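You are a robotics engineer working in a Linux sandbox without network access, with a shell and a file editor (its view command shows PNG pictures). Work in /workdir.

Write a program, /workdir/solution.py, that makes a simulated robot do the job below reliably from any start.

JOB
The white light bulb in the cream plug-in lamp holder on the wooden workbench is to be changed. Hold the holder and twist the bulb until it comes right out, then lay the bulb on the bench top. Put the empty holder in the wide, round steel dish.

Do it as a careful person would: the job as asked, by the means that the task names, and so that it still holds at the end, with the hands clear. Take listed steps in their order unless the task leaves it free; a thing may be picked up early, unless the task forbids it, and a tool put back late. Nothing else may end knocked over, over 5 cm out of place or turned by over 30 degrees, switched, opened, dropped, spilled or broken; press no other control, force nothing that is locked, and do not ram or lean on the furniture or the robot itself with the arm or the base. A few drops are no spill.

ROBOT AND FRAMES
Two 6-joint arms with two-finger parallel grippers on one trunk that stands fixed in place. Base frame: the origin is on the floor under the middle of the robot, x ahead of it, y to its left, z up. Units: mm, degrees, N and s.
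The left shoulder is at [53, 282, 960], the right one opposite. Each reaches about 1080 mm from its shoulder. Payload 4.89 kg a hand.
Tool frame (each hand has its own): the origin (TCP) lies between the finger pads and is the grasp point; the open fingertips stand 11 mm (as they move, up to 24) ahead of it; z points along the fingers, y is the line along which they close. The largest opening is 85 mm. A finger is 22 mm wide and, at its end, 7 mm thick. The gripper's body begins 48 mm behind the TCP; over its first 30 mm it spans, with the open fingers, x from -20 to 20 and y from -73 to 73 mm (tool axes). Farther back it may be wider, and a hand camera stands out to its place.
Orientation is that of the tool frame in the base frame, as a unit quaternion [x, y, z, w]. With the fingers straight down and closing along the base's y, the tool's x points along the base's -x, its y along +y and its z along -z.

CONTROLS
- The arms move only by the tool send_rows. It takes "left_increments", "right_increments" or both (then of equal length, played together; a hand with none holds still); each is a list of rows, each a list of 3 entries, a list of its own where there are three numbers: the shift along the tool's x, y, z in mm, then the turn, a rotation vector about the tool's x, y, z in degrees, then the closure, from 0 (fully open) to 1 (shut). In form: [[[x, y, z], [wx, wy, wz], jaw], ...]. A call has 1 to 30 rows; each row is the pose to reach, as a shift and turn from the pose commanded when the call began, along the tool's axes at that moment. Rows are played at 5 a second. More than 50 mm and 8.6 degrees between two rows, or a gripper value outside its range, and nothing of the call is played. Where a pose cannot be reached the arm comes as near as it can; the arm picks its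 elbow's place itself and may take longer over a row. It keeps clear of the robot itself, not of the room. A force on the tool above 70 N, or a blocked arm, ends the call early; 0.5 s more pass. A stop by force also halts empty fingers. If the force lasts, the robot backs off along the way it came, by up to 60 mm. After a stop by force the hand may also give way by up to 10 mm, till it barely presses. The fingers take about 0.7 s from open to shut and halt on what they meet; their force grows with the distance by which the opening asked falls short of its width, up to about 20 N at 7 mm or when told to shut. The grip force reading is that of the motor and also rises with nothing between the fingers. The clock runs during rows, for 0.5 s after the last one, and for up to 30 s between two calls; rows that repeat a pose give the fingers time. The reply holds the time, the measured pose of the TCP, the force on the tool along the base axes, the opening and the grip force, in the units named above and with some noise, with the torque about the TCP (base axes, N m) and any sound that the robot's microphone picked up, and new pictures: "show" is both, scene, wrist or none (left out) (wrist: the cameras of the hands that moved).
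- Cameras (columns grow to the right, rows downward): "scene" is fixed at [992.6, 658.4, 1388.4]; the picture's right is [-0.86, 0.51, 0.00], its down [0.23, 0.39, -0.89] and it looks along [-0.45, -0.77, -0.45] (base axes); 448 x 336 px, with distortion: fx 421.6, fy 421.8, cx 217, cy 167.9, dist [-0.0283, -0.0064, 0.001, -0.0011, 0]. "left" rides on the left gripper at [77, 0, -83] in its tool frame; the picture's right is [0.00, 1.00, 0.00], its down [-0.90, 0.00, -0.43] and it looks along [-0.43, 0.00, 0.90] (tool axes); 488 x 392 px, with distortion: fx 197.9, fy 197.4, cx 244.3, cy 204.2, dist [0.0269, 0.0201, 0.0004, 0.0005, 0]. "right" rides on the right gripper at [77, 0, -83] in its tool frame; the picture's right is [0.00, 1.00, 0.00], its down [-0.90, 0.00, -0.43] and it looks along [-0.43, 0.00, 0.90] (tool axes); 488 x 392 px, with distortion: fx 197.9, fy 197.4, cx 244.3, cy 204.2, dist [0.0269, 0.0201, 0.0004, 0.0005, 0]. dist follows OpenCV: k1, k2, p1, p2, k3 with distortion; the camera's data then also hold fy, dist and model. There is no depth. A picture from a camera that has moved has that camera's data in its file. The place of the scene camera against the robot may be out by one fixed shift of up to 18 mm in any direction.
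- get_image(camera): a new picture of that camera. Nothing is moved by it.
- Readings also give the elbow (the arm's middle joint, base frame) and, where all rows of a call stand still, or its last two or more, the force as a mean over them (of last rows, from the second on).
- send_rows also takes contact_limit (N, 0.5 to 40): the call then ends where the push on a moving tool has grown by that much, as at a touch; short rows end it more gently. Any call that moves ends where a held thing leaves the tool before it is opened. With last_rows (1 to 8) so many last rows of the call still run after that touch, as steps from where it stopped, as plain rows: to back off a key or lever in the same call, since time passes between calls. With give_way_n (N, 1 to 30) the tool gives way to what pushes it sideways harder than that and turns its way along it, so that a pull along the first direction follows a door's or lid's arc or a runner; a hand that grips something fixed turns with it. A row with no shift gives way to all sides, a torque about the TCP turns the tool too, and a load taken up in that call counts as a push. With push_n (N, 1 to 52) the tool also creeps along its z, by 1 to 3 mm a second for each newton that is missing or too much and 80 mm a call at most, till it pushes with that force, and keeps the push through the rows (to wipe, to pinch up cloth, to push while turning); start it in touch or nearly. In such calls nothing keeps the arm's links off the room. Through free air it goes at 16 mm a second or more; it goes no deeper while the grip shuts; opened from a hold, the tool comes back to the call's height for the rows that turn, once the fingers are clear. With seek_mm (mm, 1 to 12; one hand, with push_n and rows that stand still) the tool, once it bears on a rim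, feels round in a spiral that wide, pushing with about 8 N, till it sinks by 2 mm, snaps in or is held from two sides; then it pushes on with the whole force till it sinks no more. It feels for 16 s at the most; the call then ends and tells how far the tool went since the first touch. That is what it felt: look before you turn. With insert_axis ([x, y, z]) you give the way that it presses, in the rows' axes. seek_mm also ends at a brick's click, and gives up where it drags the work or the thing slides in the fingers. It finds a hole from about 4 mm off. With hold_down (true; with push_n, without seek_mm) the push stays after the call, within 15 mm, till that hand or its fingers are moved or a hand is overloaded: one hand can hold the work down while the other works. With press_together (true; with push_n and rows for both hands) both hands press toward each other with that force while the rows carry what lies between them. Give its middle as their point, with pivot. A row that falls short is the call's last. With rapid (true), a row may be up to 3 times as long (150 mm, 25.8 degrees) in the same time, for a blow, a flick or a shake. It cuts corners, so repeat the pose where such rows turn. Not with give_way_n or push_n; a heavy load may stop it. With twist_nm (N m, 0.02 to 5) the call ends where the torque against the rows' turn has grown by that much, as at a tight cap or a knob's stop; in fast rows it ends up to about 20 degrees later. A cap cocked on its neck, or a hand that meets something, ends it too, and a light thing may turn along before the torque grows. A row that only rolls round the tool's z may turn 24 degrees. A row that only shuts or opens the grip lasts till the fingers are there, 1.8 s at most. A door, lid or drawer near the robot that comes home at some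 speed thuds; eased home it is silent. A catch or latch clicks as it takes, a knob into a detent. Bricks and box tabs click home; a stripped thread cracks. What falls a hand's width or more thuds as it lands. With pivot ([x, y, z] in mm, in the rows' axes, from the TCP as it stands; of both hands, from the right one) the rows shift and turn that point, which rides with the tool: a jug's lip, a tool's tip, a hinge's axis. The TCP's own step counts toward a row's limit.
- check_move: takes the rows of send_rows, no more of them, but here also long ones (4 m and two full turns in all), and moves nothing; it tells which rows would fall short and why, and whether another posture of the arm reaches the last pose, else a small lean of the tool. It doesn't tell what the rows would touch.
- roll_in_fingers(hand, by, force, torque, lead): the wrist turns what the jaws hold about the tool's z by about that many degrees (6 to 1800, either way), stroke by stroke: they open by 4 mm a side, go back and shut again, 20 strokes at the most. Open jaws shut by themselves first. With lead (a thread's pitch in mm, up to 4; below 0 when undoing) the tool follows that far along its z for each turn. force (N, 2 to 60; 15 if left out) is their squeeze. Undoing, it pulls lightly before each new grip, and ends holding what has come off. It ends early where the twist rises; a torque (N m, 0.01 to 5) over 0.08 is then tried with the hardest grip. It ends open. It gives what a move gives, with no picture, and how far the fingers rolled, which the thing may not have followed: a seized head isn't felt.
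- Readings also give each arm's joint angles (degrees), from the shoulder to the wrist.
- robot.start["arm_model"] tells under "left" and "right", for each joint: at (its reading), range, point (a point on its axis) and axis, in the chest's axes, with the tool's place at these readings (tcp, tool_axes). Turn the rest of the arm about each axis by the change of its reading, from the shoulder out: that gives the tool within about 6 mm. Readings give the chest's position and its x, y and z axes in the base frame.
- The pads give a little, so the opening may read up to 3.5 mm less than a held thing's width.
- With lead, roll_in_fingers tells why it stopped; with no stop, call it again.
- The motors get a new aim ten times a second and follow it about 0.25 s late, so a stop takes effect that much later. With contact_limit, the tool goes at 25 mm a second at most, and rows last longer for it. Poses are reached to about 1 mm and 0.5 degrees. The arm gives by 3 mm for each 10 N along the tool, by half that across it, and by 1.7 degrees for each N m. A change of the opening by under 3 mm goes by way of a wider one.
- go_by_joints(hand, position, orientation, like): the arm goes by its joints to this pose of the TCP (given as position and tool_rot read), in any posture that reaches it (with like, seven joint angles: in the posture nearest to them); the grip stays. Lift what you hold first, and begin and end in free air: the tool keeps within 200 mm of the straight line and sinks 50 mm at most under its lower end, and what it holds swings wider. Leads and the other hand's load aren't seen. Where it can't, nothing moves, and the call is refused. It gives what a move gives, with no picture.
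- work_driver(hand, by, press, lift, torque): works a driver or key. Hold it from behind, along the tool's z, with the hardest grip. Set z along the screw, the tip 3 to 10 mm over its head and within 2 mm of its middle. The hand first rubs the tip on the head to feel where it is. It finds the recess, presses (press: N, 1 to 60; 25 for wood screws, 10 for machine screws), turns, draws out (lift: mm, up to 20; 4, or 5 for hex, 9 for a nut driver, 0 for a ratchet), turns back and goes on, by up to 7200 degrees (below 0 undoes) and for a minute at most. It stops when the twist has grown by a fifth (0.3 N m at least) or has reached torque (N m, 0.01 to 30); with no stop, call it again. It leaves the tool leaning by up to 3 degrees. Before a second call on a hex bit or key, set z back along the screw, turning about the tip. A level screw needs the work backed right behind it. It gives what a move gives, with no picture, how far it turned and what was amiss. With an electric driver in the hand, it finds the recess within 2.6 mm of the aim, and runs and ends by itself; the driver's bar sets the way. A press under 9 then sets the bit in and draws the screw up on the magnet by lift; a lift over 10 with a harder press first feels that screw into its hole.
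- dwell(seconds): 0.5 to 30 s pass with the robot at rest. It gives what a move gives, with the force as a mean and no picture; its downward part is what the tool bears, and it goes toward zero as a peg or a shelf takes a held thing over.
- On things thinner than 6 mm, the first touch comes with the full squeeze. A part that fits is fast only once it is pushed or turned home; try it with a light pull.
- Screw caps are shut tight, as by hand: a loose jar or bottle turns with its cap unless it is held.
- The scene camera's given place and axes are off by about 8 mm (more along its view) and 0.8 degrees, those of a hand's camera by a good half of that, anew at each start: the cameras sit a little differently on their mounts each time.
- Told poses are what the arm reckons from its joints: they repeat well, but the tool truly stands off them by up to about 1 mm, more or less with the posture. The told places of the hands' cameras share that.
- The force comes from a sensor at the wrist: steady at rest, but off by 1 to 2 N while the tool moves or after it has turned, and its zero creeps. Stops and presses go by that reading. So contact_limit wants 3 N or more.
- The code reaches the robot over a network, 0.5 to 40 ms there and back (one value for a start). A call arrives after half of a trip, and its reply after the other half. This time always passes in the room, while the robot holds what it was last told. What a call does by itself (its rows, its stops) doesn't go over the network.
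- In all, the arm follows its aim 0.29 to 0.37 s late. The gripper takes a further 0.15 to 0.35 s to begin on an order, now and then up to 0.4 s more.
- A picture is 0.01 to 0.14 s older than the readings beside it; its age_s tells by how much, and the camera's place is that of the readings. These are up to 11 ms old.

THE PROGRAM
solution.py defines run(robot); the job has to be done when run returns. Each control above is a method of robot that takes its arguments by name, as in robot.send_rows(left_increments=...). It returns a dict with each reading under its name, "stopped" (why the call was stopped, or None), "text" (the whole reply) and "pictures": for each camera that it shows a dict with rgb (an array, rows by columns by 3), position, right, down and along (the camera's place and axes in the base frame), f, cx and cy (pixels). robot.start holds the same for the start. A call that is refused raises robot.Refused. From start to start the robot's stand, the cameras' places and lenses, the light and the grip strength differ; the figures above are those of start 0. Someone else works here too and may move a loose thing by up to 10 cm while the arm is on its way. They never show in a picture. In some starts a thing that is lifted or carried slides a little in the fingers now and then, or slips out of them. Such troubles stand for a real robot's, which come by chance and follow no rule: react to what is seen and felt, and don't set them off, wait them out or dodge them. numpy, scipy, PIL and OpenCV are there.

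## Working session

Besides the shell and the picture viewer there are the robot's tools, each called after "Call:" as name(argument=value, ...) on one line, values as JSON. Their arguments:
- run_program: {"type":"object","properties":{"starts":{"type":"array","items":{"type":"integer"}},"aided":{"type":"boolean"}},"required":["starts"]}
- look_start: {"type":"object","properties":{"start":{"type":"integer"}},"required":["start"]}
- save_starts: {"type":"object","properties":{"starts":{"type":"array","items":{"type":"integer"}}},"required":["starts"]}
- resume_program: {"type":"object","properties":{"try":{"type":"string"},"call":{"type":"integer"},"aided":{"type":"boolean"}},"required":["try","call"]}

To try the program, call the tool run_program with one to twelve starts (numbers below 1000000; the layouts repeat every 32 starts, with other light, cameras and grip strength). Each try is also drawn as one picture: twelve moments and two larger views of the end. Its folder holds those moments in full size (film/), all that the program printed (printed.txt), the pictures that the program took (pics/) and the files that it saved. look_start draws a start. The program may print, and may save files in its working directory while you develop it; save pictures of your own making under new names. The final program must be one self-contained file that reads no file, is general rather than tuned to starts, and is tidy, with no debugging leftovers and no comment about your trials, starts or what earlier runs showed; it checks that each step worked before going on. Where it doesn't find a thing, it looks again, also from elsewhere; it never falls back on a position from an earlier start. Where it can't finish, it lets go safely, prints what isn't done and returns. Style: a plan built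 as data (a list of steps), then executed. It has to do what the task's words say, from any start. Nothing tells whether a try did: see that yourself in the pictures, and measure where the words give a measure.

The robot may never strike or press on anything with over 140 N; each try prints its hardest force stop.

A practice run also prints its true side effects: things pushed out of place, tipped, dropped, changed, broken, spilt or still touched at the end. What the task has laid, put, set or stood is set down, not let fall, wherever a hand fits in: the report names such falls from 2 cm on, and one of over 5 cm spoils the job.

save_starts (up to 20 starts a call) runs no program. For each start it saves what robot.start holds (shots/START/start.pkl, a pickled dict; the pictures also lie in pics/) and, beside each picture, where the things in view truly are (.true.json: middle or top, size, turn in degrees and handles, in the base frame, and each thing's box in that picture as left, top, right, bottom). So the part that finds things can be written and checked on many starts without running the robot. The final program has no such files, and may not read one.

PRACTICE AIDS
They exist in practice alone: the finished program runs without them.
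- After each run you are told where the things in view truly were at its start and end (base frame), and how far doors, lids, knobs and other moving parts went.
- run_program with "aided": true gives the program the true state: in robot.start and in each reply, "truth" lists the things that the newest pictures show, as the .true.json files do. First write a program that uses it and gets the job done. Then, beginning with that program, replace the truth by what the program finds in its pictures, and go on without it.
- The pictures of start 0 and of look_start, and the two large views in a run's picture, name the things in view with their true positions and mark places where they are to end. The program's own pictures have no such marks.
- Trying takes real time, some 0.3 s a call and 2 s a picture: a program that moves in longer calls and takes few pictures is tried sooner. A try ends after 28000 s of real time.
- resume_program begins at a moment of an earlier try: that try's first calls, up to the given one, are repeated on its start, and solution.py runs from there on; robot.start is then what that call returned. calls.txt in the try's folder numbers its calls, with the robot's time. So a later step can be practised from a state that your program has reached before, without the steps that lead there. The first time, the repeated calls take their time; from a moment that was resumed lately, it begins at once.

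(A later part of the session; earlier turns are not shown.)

```bash
cd /workdir; cat src/d_vision.py src/e_bench.py
```

```text
# ---------------------------------------------------------------- seeing

class View:
    """One picture from a hand's camera, with its edges and with what the robot hides in it."""

    BLURS = (0.0, 1.2, 2.5, 5.0)

    def __init__(self, picture, shift, robot_balls):
        self.position = np.array(picture["position"]) + shift
        self.axes = np.array([picture["right"], picture["down"], picture["along"]], np.float32).T
        self.lens = np.array([[picture["f"], 0, picture["cx"]],
                              [0, picture.get("fy", picture["f"]), picture["cy"]], [0, 0, 1]], np.float32)
        self.dist = np.array(picture.get("dist", np.zeros(5)), np.float32)
        self.log_rgb = np.log(picture["rgb"].astype(np.float32) + 12)
        grey = self.log_rgb.mean(2)
        self.grain = np.tanh(40 * (cv2.GaussianBlur(grey, (0, 0), 0.8) - cv2.GaussianBlur(grey, (0, 0), 2.5)))
        self.edges = self._edges()
        self.depth = self._depth(robot_balls)

    def _edges(self):
        """Edge strength from 0 to 1, as a vector at twice the edge normal's angle, at each blur."""
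        smooth = cv2.GaussianBlur(self.log_rgb, (0, 0), 0.8)
        grey = smooth.mean(2, keepdims=True)
        smooth = grey + 2 * (cv2.GaussianBlur(smooth, (0, 0), 0.8) - cv2.GaussianBlur(grey, (0, 0), 0.8)[..., None])
        gx, gy = (cv2.Sobel(smooth, cv2.CV_32F, dx, 1 - dx, scale=1 / 8) for dx in (1, 0))
        xx, yy, xy = (gx * gx).mean(2), (gy * gy).mean(2), (gx * gy).mean(2)
        shading = sum(cv2.GaussianBlur(g, (0, 0), 3.5) ** 2 for g in (gx, gy)).mean(2)
        sharp = np.clip(1.25 * (1 - shading / (xx + yy + 1e-9)), 0, 1)
        field = np.dstack([xx - yy, 2 * xy]) * col(sharp / (cv2.dilate(xx + yy, np.ones((5, 5))) + 0.018 ** 2))
        return [cv2.GaussianBlur(field, (0, 0), blur) * np.hypot(1, blur) if blur else field
                for blur in self.BLURS]

    def _depth(self, balls):
        """For each pixel, how far its ray goes before it meets one of the balls."""
        rows, columns = self.log_rgb.shape[:2]
        pixels = np.dstack(np.meshgrid(np.arange(1, columns, 3.0), np.arange(1, rows, 3.0)))
        rays = cv2.undistortPoints(pixels.reshape(-1, 1, 2), self.lens, self.dist)[:, 0]
        rays = unit(np.column_stack([rays, np.ones(len(rays))])) @ self.axes.T
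        centres = balls[:, :3] - self.position
        outside = norm(centres) > balls[:, 3] + 5
        centres, radii = centres[outside], balls[outside, 3]
        along = rays @ centres.T
        inside = (radii + 1) ** 2 - dot(centres, centres) + along ** 2
        reach = np.where((inside > 0) & (along > 0), along - np.sqrt(np.abs(inside)), 9999.0).min(1)
        depth = cv2.erode(reach.reshape(pixels.shape[:2]).astype(np.float32), np.ones((2, 2)))
        return cv2.resize(depth, (columns, rows), interpolation=cv2.INTER_NEAREST)

    def pale(self, wood, darkest):
        """From 0 to 1, how much each pixel looks white, cream or grey beside this wood."""
        colour = cv2.GaussianBlur(self.log_rgb, (0, 0), 1.2) - wood
        green, blue = np.moveaxis(np.diff(colour, axis=2), 2, 0)
        signs = [(green + blue - 0.02) / 0.14, (0.6 - green - blue) / 0.1,
                 (0.1 - np.abs(blue - 1.2 * green)) / 0.04, (colour.mean(2) + darkest) / 0.2]
        return np.clip(np.min(signs, 0), 0, 1)

    def project(self, points):
        """Columns and rows of base-frame points; those outside the lens's field land far off."""
        local = (points - self.position).astype(np.float32) @ self.axes
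        ahead = np.maximum(local[..., 2], 1e-2)
        x, y = np.clip(local[..., 0] / ahead, -3, 3), np.clip(local[..., 1] / ahead, -3, 3)
        k1, k2, p1, p2, k3 = self.dist
        r = np.minimum(x * x + y * y, 3)
        gain = 1 + r * (k1 + r * (k2 + r * k3))
        return (self.lens[0, 2] + self.lens[0, 0] * (x * gain + 2 * p1 * x * y + p2 * (r + 2 * x * x)),
                self.lens[1, 2] + self.lens[1, 1] * (y * gain + 2 * p2 * x * y + p1 * (r + 2 * y * y)))

    def sample(self, image, points):
        return cv2.remap(image, *self.project(points), cv2.INTER_LINEAR)

    def shows(self, points):
        depth = cv2.remap(self.depth, *self.project(points), cv2.INTER_NEAREST)
        return depth > norm(points - self.position)

    def agreement(self, points, pieces, slack):
        """How many pixels of these line pieces lie on edges, give or take `slack` mm, and their lengths."""
        u, v = self.project(points)
        du, dv = self.project(points + pieces)
        du, dv = du - u, dv - v
        pixels = slack * self.lens[0, 0] / norm(points[0, 0] - self.position)
        level = int(np.argmin(np.abs(np.array(self.BLURS) - pixels)))
        edge, length = cv2.remap(self.edges[level], u, v, cv2.INTER_LINEAR), np.hypot(du, dv) + 1e-4
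        return (edge[..., 0] * (dv * dv - du * du) - edge[..., 1] * 2 * du * dv) / length, length


def outline(shape, origin, axis, eye):
    """A shape's outline as seen from the eye, as points and short line pieces, for rows of its poses."""
    origin, axis = origin[:, None].astype(np.float32), axis[:, None].astype(np.float32)
    to_eye = eye.astype(np.float32) - origin
    along, off = dot(to_eye, axis), norm(flat(to_eye, axis)) + 1e-3
    front = unit(flat(to_eye, axis))
    side = np.cross(axis, front)
    parts = []

    def circle(centre, radius, u, v, count, near_weight=1.0, far_weight=1.0):
        angles = np.linspace(0, 2 * np.pi, count, endpoint=False, dtype=np.float32)
        cos, sin = col(np.cos(angles)), col(np.sin(angles))
        length = 2 * np.pi * radius / count * np.where(cos > 0, near_weight, far_weight)
        parts.append((centre + radius * (u * cos + v * sin), (v * cos - u * sin) * length))

    for (s0, r0), (s1, r1), count in shape.flanks:
        slope = (r1 - r0) / (s1 - s0)
        s = col(s0 + (s1 - s0) * (np.arange(count, dtype=np.float32) + 0.5) / count)
        cos = col(np.clip((r0 + slope * (along - s0)) / off, -1, 1))
        for sign in (-1, 1):
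            out = front * cos + side * sign * np.sqrt(1 - cos ** 2)
            points = origin + axis * s + out * (r0 + slope * (s - s0))
            piece = (axis + slope * out) * (s1 - s0) / count * (np.abs(cos) < 1)
            parts.append((points, np.broadcast_to(piece, points.shape)))
    for (s, r), count in shape.rims:
        # Rims seen edge-on fall on one line, which is to count only once.
        opened = col(np.minimum(np.abs(along - s) / off * 4, 1))
        circle(origin + axis * s, r, front, side, count, opened if r < shape.radius(s) - 3 else 1.0, opened)
    if shape.globe:
        ray = to_eye - axis * GLOBE_AT
        near = GLOBE_RADIUS / col(np.maximum(norm(ray), GLOBE_RADIUS + 1))
        circle(origin + axis * GLOBE_AT + ray * near ** 2, GLOBE_RADIUS * np.sqrt(1 - near ** 2),
               side, np.cross(unit(ray), side), 36)
    return [np.concatenate(arrays, 1) for arrays in zip(*parts)]


def in_sight(thing, points, view):
    """Which of a thing's outline points neither the thing itself nor the robot hides."""
    steps = np.array([0, 3, 6, 10, 15, 22, 30, 40, 52, 66, 82, 100, 125])
    ray = points[:, None] + unit(view.position - points)[:, None] * col(steps) - thing.origin
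    depth = thing.shape.radius(dot(ray, thing.axis)) - norm(flat(ray, thing.axis))
    return (depth[:, 1:] < 0.6).all(1) & ((depth[:, 0] < 0.3) | (dot(ray[:, 0], thing.axis) < 2)) \
        & view.shows(points[None])[0]


def climb(score, start, spread, rounds, tries):
    """Maximise score(rows of parameters, share of the spread that is left) by sampling."""
    random = np.random.default_rng(0)
    mean, cover = np.array(start, float), np.diag(np.square(spread, dtype=float))
    for _ in range(rounds):
        samples = random.multivariate_normal(mean, cover, tries)
        samples[0] = mean
        share = np.sqrt(np.mean(np.diag(cover) / np.square(spread)))
        best = samples[np.argsort(-score(samples, share))[:tries // 10]]
        cover = 0.3 * cover + 0.7 * (best - mean).T @ (best - mean) / len(best)
        mean = best.mean(0)
    return mean


def match(shape, origin, axis, views, slack):
    """How well rows of poses fit the views, from 0 to about 1; the more outline shows, the better.

    The first row decides what is hidden.
    """
    on_edges, in_all = np.zeros(len(origin)), np.full(len(origin), 1.0)
    for view in views:
        points, pieces = outline(shape, origin, axis, view.position)
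        seen = in_sight(Thing(shape, origin[0], axis[0]), points[0], view)
        if seen.any():
            found, lengths = view.agreement(points[:, seen], pieces[:, seen], slack)
            on_edges += found.sum(1)
            in_all += 0.6 * lengths.sum(1) + 70 * view.lens[0, 0] / norm(origin[0] - view.position)
    return on_edges / in_all


def refine(thing, views, mm, degrees, misfit, rounds=16, tries=250):
    """The pose near the given one that best fits the views, less what `misfit` holds against it."""
    shape, across = thing.shape, frame(thing.axis, np.array([0.6, 0.8, 0.1]))[:, :2]
    pivot = np.mean([shape.profile[0][0], shape.profile[-1][0]])

    def poses(x):
        axis = unit(thing.axis + np.radians(x[:, 3:]) @ across.T)
        return Thing(shape, thing.at(pivot) + x[:, :3] - axis * pivot, axis)

    def score(x, share):
        rows = poses(x)
        return match(shape, rows.origin, rows.axis, views, 0.4 * mm * share) - misfit(rows)

    best = poses(climb(score, np.zeros(5), [mm] * 3 + [degrees] * 2, rounds, tries)[None])
    quality = match(shape, best.origin, best.axis, views, 0.0) - misfit(best)
    return Thing(shape, best.origin[0], best.axis[0], float(quality[0]))


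def resting_on(height, above=16.0):
    """A misfit for poses that sink into the bench, or float higher than something flat on it."""
    def misfit(rows):
        air = rows.underside() - height
        tipped = 60 * (1 - rows.axis[:, 2] ** 2) if rows.shape is DISH else 0.0
        return 0.004 * (air - np.clip(air, -2, above)) ** 2 + tipped
    return misfit


def in_fingers(before, views, position, axes, opening):
    """How a held thing sits now. A slide shifts it a little, but may swing it far round the pads."""
    shape, closing = before.shape, axes[:, 1]
    pads = position + axes[:, 2] * (fingertip(opening) - 16)
    stretch = min(shape.gripped, key=lambda ends: abs(2 * shape.radius(np.mean(ends)) - 1 - opening))
    # A globe need not sit square to the pads, and may hide the rest of the bulb.
    skews, squared, steady = ((-0.12, 0, 0.12), 3, 0.1) if shape is BULB else ((0,), 20, 0.02)

    def misfit(rows):
        off = rows.at(np.clip(dot(pads - rows.origin, rows.axis), *stretch)) - pads
        changed = np.minimum(angle_between(rows.axis, before.axis) / 20, 1)
        return 0.012 * (off @ closing) ** 2 + 0.004 * np.maximum(norm(off) - 17, 0) ** 2 \
            + squared * (rows.axis @ closing) ** 2 + steady * changed

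    place = np.clip(dot(pads - before.origin, before.axis), *stretch)
    gripped = pads + flat(before.at(place) - pads, closing)
    steps = sorted(range(-14, 15, 2), key=abs)
    shifts = np.column_stack(grid(steps, (0,), steps)) @ axes.T
    guesses = []
    for swing, skew in product(range(-128, 129, 4), skews):
        axis = np.tile(unit(turn(closing, swing) @ unit(flat(before.axis, closing)) + skew * closing), (len(shifts), 1))
        rows = Thing(shape, gripped + shifts - axis * place, axis)
        score = match(shape, rows.origin, axis, views, 1.0) - misfit(rows)
        guesses.append(Thing(shape, rows.origin[score.argmax()], axis[0], score.max()))
    guesses = [before, guesses[len(guesses) // 2]] + sorted(guesses, key=lambda thing: -thing.match)[:7]
    return max((refine(guess, views, 2.0, 2.5, misfit, 12, 150) for guess in guesses), key=lambda thing: thing.match)


def camera_shift(shots):
    """Where a hand's camera truly sits, in the tool frame, from how it sees its own finger pads.

    shots: (view, tool position, tool axes, opening) for pictures with nothing between the fingers.
    """
    def pad_edges(opening):
        tip, half = fingertip(opening), opening / 2
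        lines = np.array([[(-11.3, half, tip - 30), (-11.3, half, tip - 6)],
                          [(-7, half, tip - 0.9), (3, half, tip - 0.9)],
                          [(7.7, half + 1.5, tip - 0.3), (7.7, half + 5.5, tip - 0.3)]])
        pieces = [(a + (b - a) * t, unit(b - a)) for side in (-1, 1) for a, b in lines * [1, side, 1]
                  for t in np.linspace(0, 1, 5)]
        return np.swapaxes(pieces, 0, 1)

    def score(shifts, share):
        total = -0.001 * dot(shifts, shifts)
        for view, position, axes, opening in shots:
            points, pieces = pad_edges(opening)
            placed = position + (points - shifts[:, None]) @ axes.T
            found, lengths = view.agreement(placed, pieces @ axes.T, 1.6 * share)
            total = total + (found / lengths).mean(1) / len(shots)
        return total

    return climb(score, np.zeros(3), [4.0] * 3, 14, 300)


# ---------------------------------------------------------------- the bench

class Bench:
    """The bench top: its height, and a map of where it is bare wood."""

    CELL = 4.0
    CORNER = np.array([400.0, -700.0])
    PLACES = CORNER + CELL * np.dstack(np.mgrid[:225, :350])
    CLUTTER = 35.0      # how high whatever is not bare wood is taken to stand

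    def __init__(self, pairs):
        """pairs: for each camera, two views from above. Bare wood has the last word on the height."""
        views = [view for pair in pairs for view in pair]
        self.bare = np.zeros(self.PLACES.shape[:2], bool)
        self.height = self._level(pairs, self.PLACES[::2, ::2].reshape(-1, 2), np.arange(600.0, 1060.0, 4.0))
        self._map(views)
        wood = self.PLACES[self.distance > 12]
        if len(wood) < 500:
            raise Trouble("too little of the bench top is in sight")
        self.height = self._level(pairs, wood[::1 + len(wood) // 20000], self.height + np.arange(-30, 8, 0.5))
        self._map(views)

    @staticmethod
    def _level(pairs, places, heights):
        """The height at which the two views of each pair show the same grain at these places."""
        def likeness(height):
            points, total = np.column_stack([places, np.full(len(places), height)])[None], 0.0
            for pair in pairs:
                seen = pair[0].shows(points) & pair[1].shows(points)
                a, b = (view.sample(view.grain, points)[seen] for view in pair)
                total += a @ b / np.sqrt((a @ a + 10) * (b @ b + 10)) * np.sqrt(seen.mean())
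            return total
        return max(heights, key=likeness)

    def _from_above(self, view):
        """The view's colours on the map, and where on the map it looks down on the bench."""
        points = np.dstack([self.PLACES, np.full(self.bare.shape, self.height)])
        steep = unit(view.position - points)[..., 2] > 0.7
        return (cv2.GaussianBlur(view.sample(view.log_rgb, points), (0, 0), 0.8),
                ndimage.binary_erosion(view.shows(points) & steep, iterations=3))

    def wood(self, view):
        """The colour of bare wood in a view: where the map knows none, that of its lighter parts."""
        colour, seen = self._from_above(view)
        if np.sum(seen & self.bare) > 300:
            return np.median(colour[seen & self.bare], 0)
        colours = view.log_rgb[::4, ::4].reshape(-1, 3)
        return np.median(colours[colours.mean(1) > np.percentile(colours.mean(1), 90) - 0.4], 0)

    def _map(self, views):
        """Renew the map wherever these views show the bench from above."""
        shown, taken = np.zeros_like(self.bare), np.zeros_like(self.bare)
        for view in views:
            colour, seen = self._from_above(view)
            colour -= self.wood(view)
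            light = colour.mean(2)
            odd = (norm(np.diff(colour, axis=2)) > 0.11) | (light < -0.6) | (np.hypot(*np.gradient(light)) > 0.045)
            labels, _ = ndimage.label(odd & seen, np.ones((3, 3)))
            extents = [max(s.stop - s.start for s in box) for box in ndimage.find_objects(labels)]
            taken |= np.array([0, *extents])[labels] * self.CELL > 32
            shown |= seen
        self._set_bare(np.where(shown, ~taken, self.bare))

    def mark_taken(self, point):
        self._set_bare(self.bare & (norm(self.PLACES - point[:2]) > 20))

    def _set_bare(self, bare):
        self.bare, self.distance = bare, ndimage.distance_transform_edt(bare) * self.CELL

    def room(self, points):
        """How far it is from under these points to the nearest place that is not bare."""
        cells = np.rint((points[..., :2] - self.CORNER) / self.CELL).astype(int)
        cells = np.clip(cells, 0, np.array(self.bare.shape) - 1)
        return self.distance[cells[..., 0], cells[..., 1]]

    def over_top(self, balls):
        return (balls[..., 2] - balls[..., 3]).min(-1) - self.height

    def in_clutter(self, balls):
        """By how many mm in all these balls reach into what may stand on the bench."""
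        above = np.maximum(balls[..., 2] - self.height - self.CLUTTER, 0)
        return np.maximum(balls[..., 3] + 4 - np.hypot(self.room(balls), above), 0).sum(-1)

    def inward(self, points):
        """How far these points lie behind the bench's front edge."""
        return points[..., 0] - np.percentile(self.PLACES[self.distance > 12][:, 0], 0.5) + 12


def search(shape, views, bench, near=None, within=170.0, keep=4):
    """Where a shape may be resting, anywhere or near a place, the best-fitting pose first."""
    places = bench.PLACES[::2, ::2].reshape(-1, 2)
    if near is not None:
        places = places[norm(places - near[:2]) < within]
    pale = [view.pale(bench.wood(view), shape.darkest) for view in views]
    around = heading([0, 90, 180, 270]) / 2
    spots = np.array([(s, *(shape.radius(s) * offset)) for s in shape.inside for offset in around])

    def good_sight(middles):
        """For each view, whether it looks down on these places with nothing in the way."""
        fringe = middles[:, None] + 80 * around
        return np.array([view.shows(fringe).all(1) & (unit(view.position - middles)[:, 2] > 0.7) for view in views])

    def over_views(sight, values):
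        return (sight * np.array(values)).sum(0) / (sight.sum(0) + 1e-6)

    def paleness(sight, points):
        return over_views(sight, [view.sample(image, points).mean(1) for view, image in zip(views, pale)])

    def colour_bonus(sight, origin, axis):
        return shape.colour * paleness(sight, origin[:, None] + axis[:, None] * spots[:, :1] + spots[:, 1:])

    def edge_score(view, origin, axis):
        points, pieces = (a[:, ::2] for a in outline(shape, origin, axis, view.position))
        found, lengths = view.agreement(points, pieces, 3.0)
        return (found * view.shows(points)).sum(1) / lengths.sum(1)

    found = []
    for (rise, slope), under in product(shape.rests, (0,) if near is None else (0, DISH_FLOOR)):
        level = bench.height + under + rise + shape.middle * np.sin(np.radians(slope))
        middles = np.column_stack([places, np.full(len(places), level)])
        middles = middles[paleness(good_sight(middles), middles[:, None] + shape.radius(shape.middle) * around) > 0.3]
        if not len(middles):
            continue
        sight = good_sight(middles)
        for azimuth in range(0, 360, 360 if abs(slope) == 90 else 12 if slope > 0 else 30):
            axis = np.broadcast_to(heading(azimuth, slope), middles.shape)
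            origin = middles - axis * shape.middle
            score = over_views(sight, [edge_score(view, origin, axis) for view in views]) \
                + colour_bonus(sight, origin, axis)
            found += [Thing(shape, origin[i], axis[i], score[i]) for i in np.argsort(-score)[:12] if sight[:, i].any()]
    fitted = []
    for thing in distinct(found, 6 * keep):
        sight = good_sight(thing.middle()[None])
        thing = refine(thing, [view for view, good in zip(views, sight) if good], 4.0, 6.0,
                       resting_on(bench.height), rounds=10, tries=150)
        thing.match += colour_bonus(sight, thing.origin[None], thing.axis[None])[0] - 0.08 * (sight.sum() < 2)
        fitted.append(thing)
    return distinct(fitted, keep)


def distinct(things, count):
    """The best-fitting few that differ in place or direction."""
    chosen = []
    for thing in sorted(things, key=lambda t: -t.match):
        if len(chosen) < count and all(norm(thing.middle() - other.middle()) > 14
                                       or dot(thing.axis, other.axis) < 0.8 for other in chosen):
            chosen.append(thing)
    return chosen
```

```bash
cd /workdir; cat src/f_rig.py; sed -n 1,300p src/g_job.py
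```

```text
# ---------------------------------------------------------------- moving

class Rig:
    """The robot and what it knows of its surroundings. It moves only where there is room."""

    ROWS_PER_CALL, DEGREES_PER_ROW = 25, 5.5
    LINK_ROOM = 55.0            # how high the arm's links stay over the bench top, whatever stands on it
    DETOURS = ((12, 0), (25, 0), (45, 0), (80, 0), (130, 0), (80, 70), (130, 120), (200, 0), (200, 120),
               (300, 160))      # up from the lower end of a way, and toward the robot

    def __init__(self, robot):
        self.robot = robot
        self.readings = dict(robot.start)
        self.chest = np.array(robot.start["chest position"])
        self.arms = {hand: Arm(robot.start["arm_model"][hand], self.chest) for hand in HANDS}
        self.camera_shift = {hand: np.zeros(3) for hand in HANDS}
        self.closure = dict.fromkeys(HANDS, 0.0)
        self.bench = None
        self.held = {}          # hand: the thing in it, in its tool frame
        self.gripped_at = {}    # hand: the opening at which it took hold of that
        self.lying = {}         # shape: the thing, for what is known to lie on the bench
        self.last_seen = {}     # shape: where to look for it first

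    # readings

    def pose(self, hand):
        return (np.array(self.readings[hand + "_position"], float),
                Rotation.from_quat(self.readings[hand + "_tool_rot"]).as_matrix())

    def joints(self, hand):
        return np.array(self.readings[hand + "_joint angles"], float)[Arm.JOINTS]

    def opening(self, hand):
        return min(self.readings[hand + "_gripper_width"], FULL_OPENING)

    def hand_with(self, shape):
        return next((hand for hand, thing in self.held.items() if thing.shape is shape), None)

    def load(self, hand):
        """The thing in a hand, in the base frame."""
        return self.held[hand].carried(*self.pose(hand))

    def tool(self, hand, loaded=True):
        """A hand as it is now, as balls in its tool frame."""
        load = [self.held[hand].balls()] if loaded and hand in self.held else []
        return np.vstack([hand_balls(self.opening(hand)), *load])

    def body(self, hand, loaded=True):
        links = self.arms[hand].forward(self.joints(hand)[None])[2][0]
        return np.vstack([place_balls(self.tool(hand, loaded), *self.pose(hand)), links])

    def call(self, control, **arguments):
        """Use one of the robot's controls, and make sure afterwards that nothing held is gone."""
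        try:
            reply = getattr(self.robot, control)(**arguments)
        except self.robot.Refused as refusal:
            raise Trouble(f"{control} was refused: {refusal}") from None
        self.readings.update(reply)
        stop = reply.get("stopped") or ""
        for hand in list(self.held):
            if self.opening(hand) < 0.65 * self.gripped_at[hand] or f"({hand} hand): the held thing left" in stop:
                raise Trouble(f"the {self.let_go(hand).shape.name} is gone from the {hand} hand")
        return reply

    def take_hold(self, hand, thing):
        """Note that a hand has shut on a thing."""
        self.lying.pop(thing.shape, None)
        self.held[hand], self.gripped_at[hand] = thing.seen_from(*self.pose(hand)), self.opening(hand)

    def let_go(self, hand):
        """Note that a hand no longer holds its thing."""
        thing = self.load(hand)
        del self.held[hand]
        self.last_seen[thing.shape] = thing.middle()
        return thing

    def look(self, hand, at_load_of=None):
        """A picture from a hand's camera. What is held counts as being in the way, unless it is looked at."""
        picture = self.call("get_image", camera=hand)["pictures"][hand]
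        return View(picture, self.pose(hand)[1] @ self.camera_shift[hand],
                    np.vstack([self.body(each, each != at_load_of) for each in HANDS]))

    # room

    def clear_of_things(self, balls, ignore=None):
        things = [thing.balls() for shape, thing in self.lying.items() if shape is not ignore]
        return gap(balls, np.vstack(things)) if things else np.full(len(balls), np.inf)

    def hindrance(self, hand, position, axes, tool, height=Bench.CLUTTER, partner=None, apart=15.0, ignore=None):
        """What speaks against rows of poses; infinite where they are out of reach or too tight.

        height: the least room over the bench top; apart: the least room to the partner's balls,
        which are those of the other arm as it stands unless others are given.
        """
        q, spare = self.arms[hand].solve(position, axes)
        cost = unless(spare > 0) + 0.6 * np.maximum(14 - spare, 0)
        rows = np.flatnonzero(spare > 0)
        if len(rows):
            balls = self.arms[hand].body(q[rows], tool)
            partner = self.body(OTHER[hand]) if partner is None else partner[rows]
            cost[rows] += unless(gap(balls, partner) > apart) \
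                + unless(self.clear_of_things(balls, ignore) > min(height, 12))
            if self.bench:
                cost[rows] += unless(self.bench.over_top(balls) > height) + 0.25 * self.bench.in_clutter(balls) \
                    + unless(self.bench.over_top(balls[:, len(tool):]) > self.LINK_ROOM)
        return cost

    def bodies(self, hand, position, axes, tool):
        return self.arms[hand].body(self.arms[hand].solve(position, axes)[0], tool)

    # moves

    def follow(self, hand, positions, axes, **limits):
        """Play rows of poses. Tells whether a touch that was asked for ended them early."""
        for first in range(0, len(positions), self.ROWS_PER_CALL):
            part = slice(first, first + self.ROWS_PER_CALL)
            here, facing = self.pose(hand)
            turns = Rotation.from_matrix(facing.T @ axes[part]).as_rotvec(degrees=True)
            rows = [[shift.tolist(), rotation.tolist(), self.closure[hand]]
                    for shift, rotation in zip((positions[part] - here) @ facing, turns)]
            stop = self.call("send_rows", **{hand + "_increments": rows + rows[-1:]}, **limits)["stopped"]
            if stop and limits and "as was asked" in stop:
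                return True
            if stop:
                raise Trouble(f"the {hand} hand was stopped: {stop}")
            here, facing = self.pose(hand)
            if norm(here - positions[part][-1]) > 8 or degrees_apart(facing, axes[part][-1]) > 5:
                raise Trouble(f"the {hand} hand did not get where it was sent")
        return False

    def leg(self, hand, start, end, step):
        """Poses along a straight line, turning the way that the joints can follow."""
        arm = self.arms[hand]
        first, last = (arm.solve(position[None], axes[None])[0] for position, axes in (start, end))
        last[:, 5] -= 360 * np.round((last[:, 5] - first[:, 5]) / 360) * (degrees_apart(start[1], end[1]) < 10)
        t = np.linspace(0, 1, 200)
        positions, axes = start[0] + col(t) * (end[0] - start[0]), arm.forward(first + col(t) * (last - first))[1]
        rows = np.maximum(norm(np.diff(positions, axis=0)) / step,
                          degrees_apart(axes[:-1], axes[1:]) / self.DEGREES_PER_ROW).cumsum()
        chosen = 1 + np.searchsorted(rows, np.linspace(0, rows[-1], int(rows[-1] + 1.9))[1:])
        return positions[chosen], axes[chosen]

    def travel(self, hand, position, axes):
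        """Go through free air: straight if there is room, else up, across and down, as low as will do."""
        arm, tool, (here, facing) = self.arms[hand], self.tool(hand), self.pose(hand)
        if norm(position - here) < 3 and degrees_apart(facing, axes) < 1.5:
            return
        step, height = (18.0, Bench.CLUTTER - 3) if hand in self.held else (30.0, Bench.CLUTTER + 10)
        partner = self.body(OTHER[hand])
        q, spare = arm.solve(np.array([here, position]), np.array([facing, axes]))
        least_spare, apart = min(spare[0], 0) - 1, min(gap(arm.body(q, tool), partner).min() - 3, 15)
        low = min(here[2], position[2])
        for corners in [[here, position]] + [[np.array([x - back, y, max(z, low + up)]) for x, y, z in (here, position)]
                                             for up, back in self.DETOURS]:
            stops = [(here, facing), (corners[0], facing), (corners[1], axes), (position, axes)]
            legs = [self.leg(hand, start, end, step) for start, end in zip(stops, stops[1:])]
            across = self.bodies(hand, np.vstack([corners[0], legs[1][0]]), np.vstack([facing[None], legs[1][1]]), tool)
            if self.clear_of_things(across).min() < 8 or (self.bench and self.bench.over_top(across).min() < height):
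                continue
            positions, turns = (np.concatenate(parts) for parts in zip(*legs))
            q, spare = arm.solve(positions, turns)
            if spare.min() > least_spare and np.abs(np.diff(q, axis=0)).max(initial=0) < 25 \
                    and gap(arm.body(q, tool), partner).min() > apart:
                self.follow(hand, positions, turns)
                return
        raise Trouble(f"there is no free way for the {hand} hand")

    def feel(self, hand, position, axes=None, force=6.0, step=5.0):
        """Go slowly and straight. Tells whether the hand touched something on the way."""
        start = self.pose(hand)
        end = (position, start[1] if axes is None else axes)
        return self.follow(hand, *self.leg(hand, start, end, step), contact_limit=force)

    def back_off(self, hand, distance):
        position, axes = self.pose(hand)
        return self.feel(hand, position - axes[:, 2] * distance, force=8.0)

    def order_opening(self, hand, opening):
        """Have the fingers open so far during the moves to come."""
        self.closure[hand] = float(np.clip(1 - opening / FULL_OPENING, 0, 1))

    def set_fingers(self, hand, opening):
        """Open the fingers so far; 0 shuts them with full force. Tells where they halt."""
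        self.order_opening(hand, opening)
        self.call("send_rows", **{hand + "_increments": [[[0, 0, 0], [0, 0, 0], self.closure[hand]]] * 3})
        return self.opening(hand)


# ---------------------------------------------------------------- choosing poses

def presenting(held, origin, axis, roll):
    """Tool poses that hold a thing at these places, from above but rolled about its axis."""
    axes = frame(axis, apply(turn(axis, roll), -UP)) @ frame(held.axis, np.array([0.0, 0.0, 1.0])).T
    return origin - apply(axes, held.origin), axes


def width_at(shape, s):
    return 2 * float(shape.radius(s))


def plan_view(rig, hands, point, sight, azimuth):
    """A hand and pose for looking down on a point. sight: from the camera to the point, in tool axes."""
    aside, dip = grid(range(-60, 61, 15), (100, 90, 80, 70, 60))
    axes = pointing(azimuth + aside, dip)
    position = point - apply(axes, CAMERA_AT + sight)
    cost = 0.3 * np.abs(aside) + np.abs(dip - 92)
    options = [(total.min(), hand, total.argmin()) for hand in hands
               for total in [cost + rig.hindrance(hand, position, axes, rig.tool(hand), height=60.0, apart=30.0)
                             - 0.05 * SIDE[hand] * point[1]]]
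    total, hand, i = min(options, default=(np.inf, None, None))
    return (hand, position[i], axes[i]) if np.isfinite(total) else None


def plan_grasp(rig, hand, thing, grip, opening):
    """The pose from which a hand, opened so far, best takes a thing at this place on its axis; or None."""
    shape = thing.shape
    azimuth, dip, side, depth = grid(range(0, 360, 12), (89, 85, *range(81, 29, -4)), (-1, 1), (0, 4, 7, 10, 13, 16))
    along = heading(azimuth, -dip)
    onward = thing.axis if grip < shape.middle else -thing.axis     # from the grip to the free end
    axes = frame(along, col(side) * onward)
    position = thing.at(grip) - along * col(depth)
    cost = 1.5 * depth + 0.05 * degrees_apart(pointing(0, 90), axes) + 0.5 * np.abs(slope_of(axes[..., 1]))
    if shape is BULB:
        cost += 0.4 * (90 - dip) + 10 * (side < 0)
    elif abs(onward[2]) > 0.7:          # a standing holder is taken aslant, so that it can be laid flat
        cost += 0.8 * np.abs(dip - 41) + 25 * (side < 0)
    else:
        lean = np.degrees(np.arcsin(along @ onward))
        cost += 0.4 * np.abs(lean - (3 if shape is LAMP else 12)) + 25 * (side < 0) + 80 * (lean < -8) \
            + unless(np.abs(lean) < 35)
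    ready, shut = hand_balls(opening), hand_balls(width_at(shape, grip))
    height = 2.5 + max(thing.underside() - rig.bench.height, 0)

    def surcharge(rows):
        p, a = position[rows], axes[rows]
        return (rig.hindrance(hand, p, a, np.vstack([ready, shut]), height, ignore=shape) / 4
                + rig.hindrance(hand, p - along[rows] * 110, a, ready, height=5.0, ignore=shape)
                + rig.hindrance(hand, p + UP * 40, a, shut, height, ignore=shape)
                + unless(gap(place_balls(ready, p, a), thing.balls()) > 1))

    i = cheapest(cost, surcharge)
    return None if i is None else (position[i], axes[i])


def plan_waiting(rig, hand):
    """A pose in which a hand keeps its thing low over the bench, out of the other's way; or None."""
    here, facing = rig.pose(hand)
    x, y, z = grid(range(-90, 91, 30), range(200, 426, 25), range(60, 161, 10))
    position = np.column_stack([here[0] + x, SIDE[hand] * y, rig.bench.height + z])
    axes = np.tile(facing, (len(position), 1, 1))
    cost = 0.5 * z - 0.2 * y + 0.1 * np.abs(x) - 0.3 * np.minimum(rig.bench.inward(position), 120)
    i = cheapest(cost, lambda rows: rig.hindrance(hand, position[rows], axes[rows], rig.tool(hand)))
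    return None if i is None else (position[i], facing)


def facing_globe(lamp):
    """The tool pose that takes the globe along the lamp's axis, camera uppermost."""
    return lamp.at(GLOBE_AT), frame(-lamp.axis, UP)


def plan_twisting(rig, hand):
    """A pose that holds the lamp low over bare wood, with room for the other hand to roll; or None."""
    bench, held, turner = rig.bench, rig.held[hand], OTHER[hand]
    x, y, z, swing, slope, roll = grid(range(640, 1041, 25), range(-350, 351, 25), (70, 80, 95, 115),
                                       (0, 12, 24, 36), (26, 30, 34, 38, 44), (0, 20, 40))
    lamp = Thing(LAMP, np.column_stack([x, y, bench.height + z]), heading(-SIDE[hand] * (90 + swing), slope))
    position, axes = presenting(held, lamp.origin, lamp.axis, SIDE[hand] * roll)
    globe, facing = facing_globe(lamp)
    sagged = facing_globe(Thing(LAMP, lamp.origin - 5 * UP, heading(-SIDE[hand] * (90 + swing), slope - 5)))
    cost = 0.5 * (globe[:, 2] - bench.height) + 0.1 * np.abs(roll - 20) + 0.03 * norm(position - rig.pose(hand)[0]) \
        - 0.3 * np.minimum(bench.room(globe), 70) - 0.3 * np.minimum(bench.inward(globe), 110) \
        + unless(bench.inward(globe) > 50) + unless(rig.arms[turner].solve(globe, facing)[1] > 5)

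    def surcharge(rows):
        holding = rig.bodies(hand, position[rows], axes[rows], rig.tool(hand, loaded=False))
        return (rig.hindrance(hand, position[rows], axes[rows], rig.tool(hand))
                + rig.hindrance(turner, globe[rows], facing[rows], ROLLING_HAND, partner=holding, apart=12.0)
                + rig.hindrance(turner, sagged[0][rows], sagged[1][rows], ROLLING_HAND, 25.0, holding, apart=4.0) / 4
                + rig.hindrance(turner, lamp.at(GLOBE_AT + 60)[rows], facing[rows], hand_balls(85), partner=holding))

    i = cheapest(cost, surcharge)
    return None if i is None else (position[i], axes[i])


def free_end(held):
    """Where another hand can take a holder that one hand has."""
    return COLLAR_AT if norm(held.at(COLLAR_AT)) > norm(held.at(PLUG_AT)) else PLUG_AT


def taking(holder, grip, roll):
    """The tool pose that takes a holder at its free end, leaning away from the hand that has it."""
    square = unit(flat(apply(turn(holder.axis, roll), -UP), holder.axis))
    along = unit(square + holder.axis * np.tan(np.radians(-25 if grip == COLLAR_AT else 25)))
    return holder.at(grip) - along * 6, frame(along, holder.axis)


def plan_hand_over(rig, hand):
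    """The pose in which a hand offers the holder, and the roll at which the other takes it; or None."""
    bench, held, taker = rig.bench, rig.held[hand], OTHER[hand]
    grip = free_end(held)
    x, y, z, swing, roll, spread = grid(range(640, 1001, 25), range(-200, 201, 25), (65, 75, 90, 110, 135),
                                        (-20, 0, 20), (30, 45, 60), (90, 105))
    holder = Thing(HOLDER, np.column_stack([x, y, bench.height + z]), heading(180 + swing))
    position, axes = presenting(held, holder.origin, holder.axis, SIDE[hand] * roll)
    other_roll = SIDE[hand] * (roll - spread)
    goal, facing = taking(holder, grip, other_roll)
    ready = hand_balls(width_at(HOLDER, grip) + 20)
    cost = 0.5 * z + 0.2 * (np.abs(swing) + np.abs(roll - 45) + spread) + 0.03 * norm(position - rig.pose(hand)[0]) \
        - 0.3 * np.minimum(bench.room(holder.middle()), 70) - 0.3 * np.minimum(bench.inward(holder.middle()), 120) \
        + unless(bench.inward(holder.middle()) > 50)

    def surcharge(rows):
        p, a, g, f = position[rows], axes[rows], goal[rows], facing[rows]
        giving = rig.bodies(hand, p, a, hand_balls(rig.opening(hand) + 22))
        return (rig.hindrance(hand, p, a, rig.tool(hand))
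                + rig.hindrance(hand, p - a[..., 2] * 60, a, ready, partner=rig.bodies(taker, g, f, ready), apart=4.0)
                + rig.hindrance(taker, g, f, ready, partner=giving, apart=4.0)
                + rig.hindrance(taker, g - f[..., 2] * 70, f, ready, partner=giving))

    i = cheapest(cost, surcharge)
    return None if i is None else (position[i], axes[i], other_roll[i])


def plan_set_down(rig, hand, dish=None):
    """The pose in which a hand's thing rests in the dish or, without one, on bare wood; or None."""
    bench, held = rig.bench, rig.held[hand]
    shape, floor = held.shape, bench.height + (DISH_FLOOR if dish else 0)
    azimuth, dip = grid(range(-180, 180, 10), range(20, 161, 5))
    axes = pointing(azimuth, dip)
    turned = held.carried(np.zeros(3), axes)
    if shape is BULB:       # the globe turns between the pads once the cap has touched
        tilt, lowest = slope_of(turned.axis) - shape.rests[0][1], turned.middle()[:, 2] - GLOBE_RADIUS
        usable = (tilt > -25) & (tilt < 30)
    else:
        tilt = np.min([np.abs(slope_of(turned.axis) - slope) for _, slope in shape.rests[:1 if dish else None]], 0)
        lowest, usable = turned.underside(), tilt < 14
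    if dish:
        spots = dish.origin[:2] + np.column_stack(grid((-8, 0, 8), (-8, 0, 8)))
    else:
        spots = bench.PLACES[::4, ::4][bench.distance[::4, ::4] > 40]
    spot, k = (index.astype(int) for index in grid(range(len(spots)), np.flatnonzero(usable)))
    position = np.column_stack([spots[spot] - turned.middle()[k, :2], floor - lowest[k]])
    axes, laid = axes[k], held.carried(position, axes[k])
    cost = 0.6 * np.abs(tilt[k]) + 0.05 * degrees_apart(rig.pose(hand)[1], axes)
    if dish:
        cost += 0.6 * norm(spots[spot] - dish.origin[:2])
    else:
        room = np.min([bench.room(laid.at(s)) - r for s, r in shape.profile], 0)
        cost += 0.03 * norm(position - rig.pose(hand)[0]) - 0.6 * np.minimum(room, 45) + unless(room > 8) \
            + 0.2 * np.maximum(position[:, 0] - EASY_REACH, 0)
    open_hand = hand_balls(min(rig.opening(hand) + 18, FULL_OPENING))

    def surcharge(rows):
        p, a = position[rows], axes[rows]
        return (rig.hindrance(hand, p, a, open_hand, height=floor - bench.height + 1, ignore=DISH if dish else None)
                + rig.hindrance(hand, p + UP * 60, a, rig.tool(hand), height=5.0)
                + (unless(gap(place_balls(open_hand, p, a), dish.balls()) > 3) if dish else 0))

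    i = cheapest(cost, surcharge)
    return None if i is None else (position[i], axes[i])


def plan_into_dish(rig, hand):
    return plan_set_down(rig, hand, rig.lying[DISH])


def lies_in(holder, dish):
    return norm(flat(holder.middle() - dish.origin)) < DISH_RADIUS - 30 \
        and holder.underside() < dish.origin[2] + DISH_FLOOR + 8


# ---------------------------------------------------------------- doing the job

class Job(Rig):
    """The skills that the plan is made of. Each checks its result and raises Trouble if it fails."""

    FITS_LYING, FITS_HELD, FITS_AS_PART = 0.46, 0.33, 0.37      # the least match of edges for a thing close by
    SURVEYS = (((850, 70), (890, 300)), ((760, 160), (980, 160)), ((820, 480), (960, 420)))     # x, and y outward

    def __init__(self, robot):
        super().__init__(robot)
        self.hints = {}         # shape: where the survey seemed to show it
        self.ruled_out = []     # what was taken for a thing, but did not bear a closer look
        self.misses = 0         # how many grips in a row have failed
        self.bulb_loosened = self.bulb_out = self.bulb_laid = self.bulb_seen_lying = False
        self.holder_in_dish = self.hands_clear = False

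    # looking

    def overview(self, hand, places):
        """Pictures from high above these places, with the poses and openings they were taken at."""
        shots = []
        level = self.bench.height if self.bench else self.chest[2] - 80
        for x, y in places:
            view = plan_view(self, [hand], np.array([x, SIDE[hand] * y, level]), 370 * PAST_FINGERS, 0.0)
            if view:
                self.travel(*view)
                shots.append((self.look(hand), *self.pose(hand), self.opening(hand)))
        return shots

    def survey(self):
        """Calibrate the hand cameras, measure the bench and note where lamp and dish seem to be."""
        pairs = []
        for hand in HANDS:
            self.camera_shift[hand] = np.zeros(3)
            shots = self.overview(hand, self.SURVEYS[0])
            if len(shots) < 2:
                raise Trouble(f"the {hand} hand cannot look over the bench")
            self.camera_shift[hand] = camera_shift(shots)
            for view, _, axes, _ in shots:
                view.position += axes @ self.camera_shift[hand]
            pairs.append([shot[0] for shot in shots])
        self.bench = Bench(pairs)
        for shape in (LAMP, DISH):
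            self.hints[shape] = search(shape, sum(pairs, []), self.bench)
        for dish in self.hints[DISH][:1]:
            if dish.match > DISH.sure:
                self.lying[DISH] = dish

    def close_look(self, point):
        """Pictures of a place from near by and from two sides, by a free hand if one gets there."""
        views, point = [], np.array([*point[:2], self.bench.height + 20])
        free = [hand for hand in HANDS if hand not in self.held]
        for hands, sight in ((free, 240 * PAST_FINGERS), (free, 310 * PAST_FINGERS), (self.held, 240 * PAST_LOAD)):
            for azimuth in (-35, 35):
                view = plan_view(self, hands, point, sight, azimuth)
                if view:
                    self.travel(*view)
                    views.append(self.look(view[0]))
            if views:
                break
        return views

    def places_to_look(self, shape):
        """Where a thing was last, what the survey hinted at, and then what new overviews suggest."""
        if shape in self.last_seen:
            yield self.last_seen[shape]
        yield from (thing.middle() for thing in self.hints.pop(shape, [])[:3])
        for places in self.SURVEYS:
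            for hand in sorted(HANDS, key=lambda each: each in self.held):
                if hand in self.held:
                    self.set_down(hand)
                views = [shot[0] for shot in self.overview(hand, places)]
                self.make_way(hand)
                for thing in search(shape, views, self.bench)[:2] if views else ():
                    if thing.match > shape.sure - 0.15:
                        yield thing.middle()

    def could_be(self, thing, views):
        """Whether a find is whole, not a part of something else, and not ruled out before."""
        if thing.shape is LAMP and match(HOLDER, thing.origin[None], thing.axis[None], views, 0.5) < self.FITS_AS_PART:
            return False
        others = [other.balls() for shape, other in self.lying.items() if shape not in (thing.shape, DISH)]
        return all(gap(thing.balls(), balls) > -10 for balls in others) \
            and all(other.shape is not thing.shape or other.shift_from(thing) > 8 for other in self.ruled_out)

    def find(self, shape):
        """Look for a thing from place to place, till it is seen from close by."""
        for hand in list(self.held):
            self.make_way(hand)
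        for place in self.places_to_look(shape):
            views = self.close_look(place)
            for thing in search(shape, views, self.bench, place) if views else ():
                if thing.match > shape.sure and self.could_be(thing, views):
                    self.lying[shape], self.last_seen[shape] = thing, thing.middle()
                    return thing
        self.lying.pop(shape, None)
        self.ruled_out.clear()
        raise Lost(f"the {shape.name} is nowhere to be seen")

    def still_there(self, thing, hand):
        """A fresh, close measure of a thing that should be lying where it was seen."""
        view = self.look(hand)
        seen = max((refine(thing, [view], mm, mm, resting_on(self.bench.height)) for mm in (2.5, 5.0)),
                   key=lambda fit: fit.match)
        if seen.match < self.FITS_LYING:
            self.ruled_out.append(self.lying.pop(thing.shape))
            raise Trouble(f"the {thing.shape.name} is not where it was seen")
        self.lying[thing.shape], self.last_seen[thing.shape] = seen, seen.middle()
        return seen

    def measure_load(self, hand, cameras):
        """See how a thing sits in a hand now, as it may slide there. Tells how far it has shifted."""
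        views = [self.look(camera, at_load_of=hand) for camera in cameras]
        before, pose = self.load(hand), self.pose(hand)
        seen = in_fingers(before, views, *pose, self.opening(hand))
        if seen.match < self.FITS_HELD:
            self.take_anew(hand)
```

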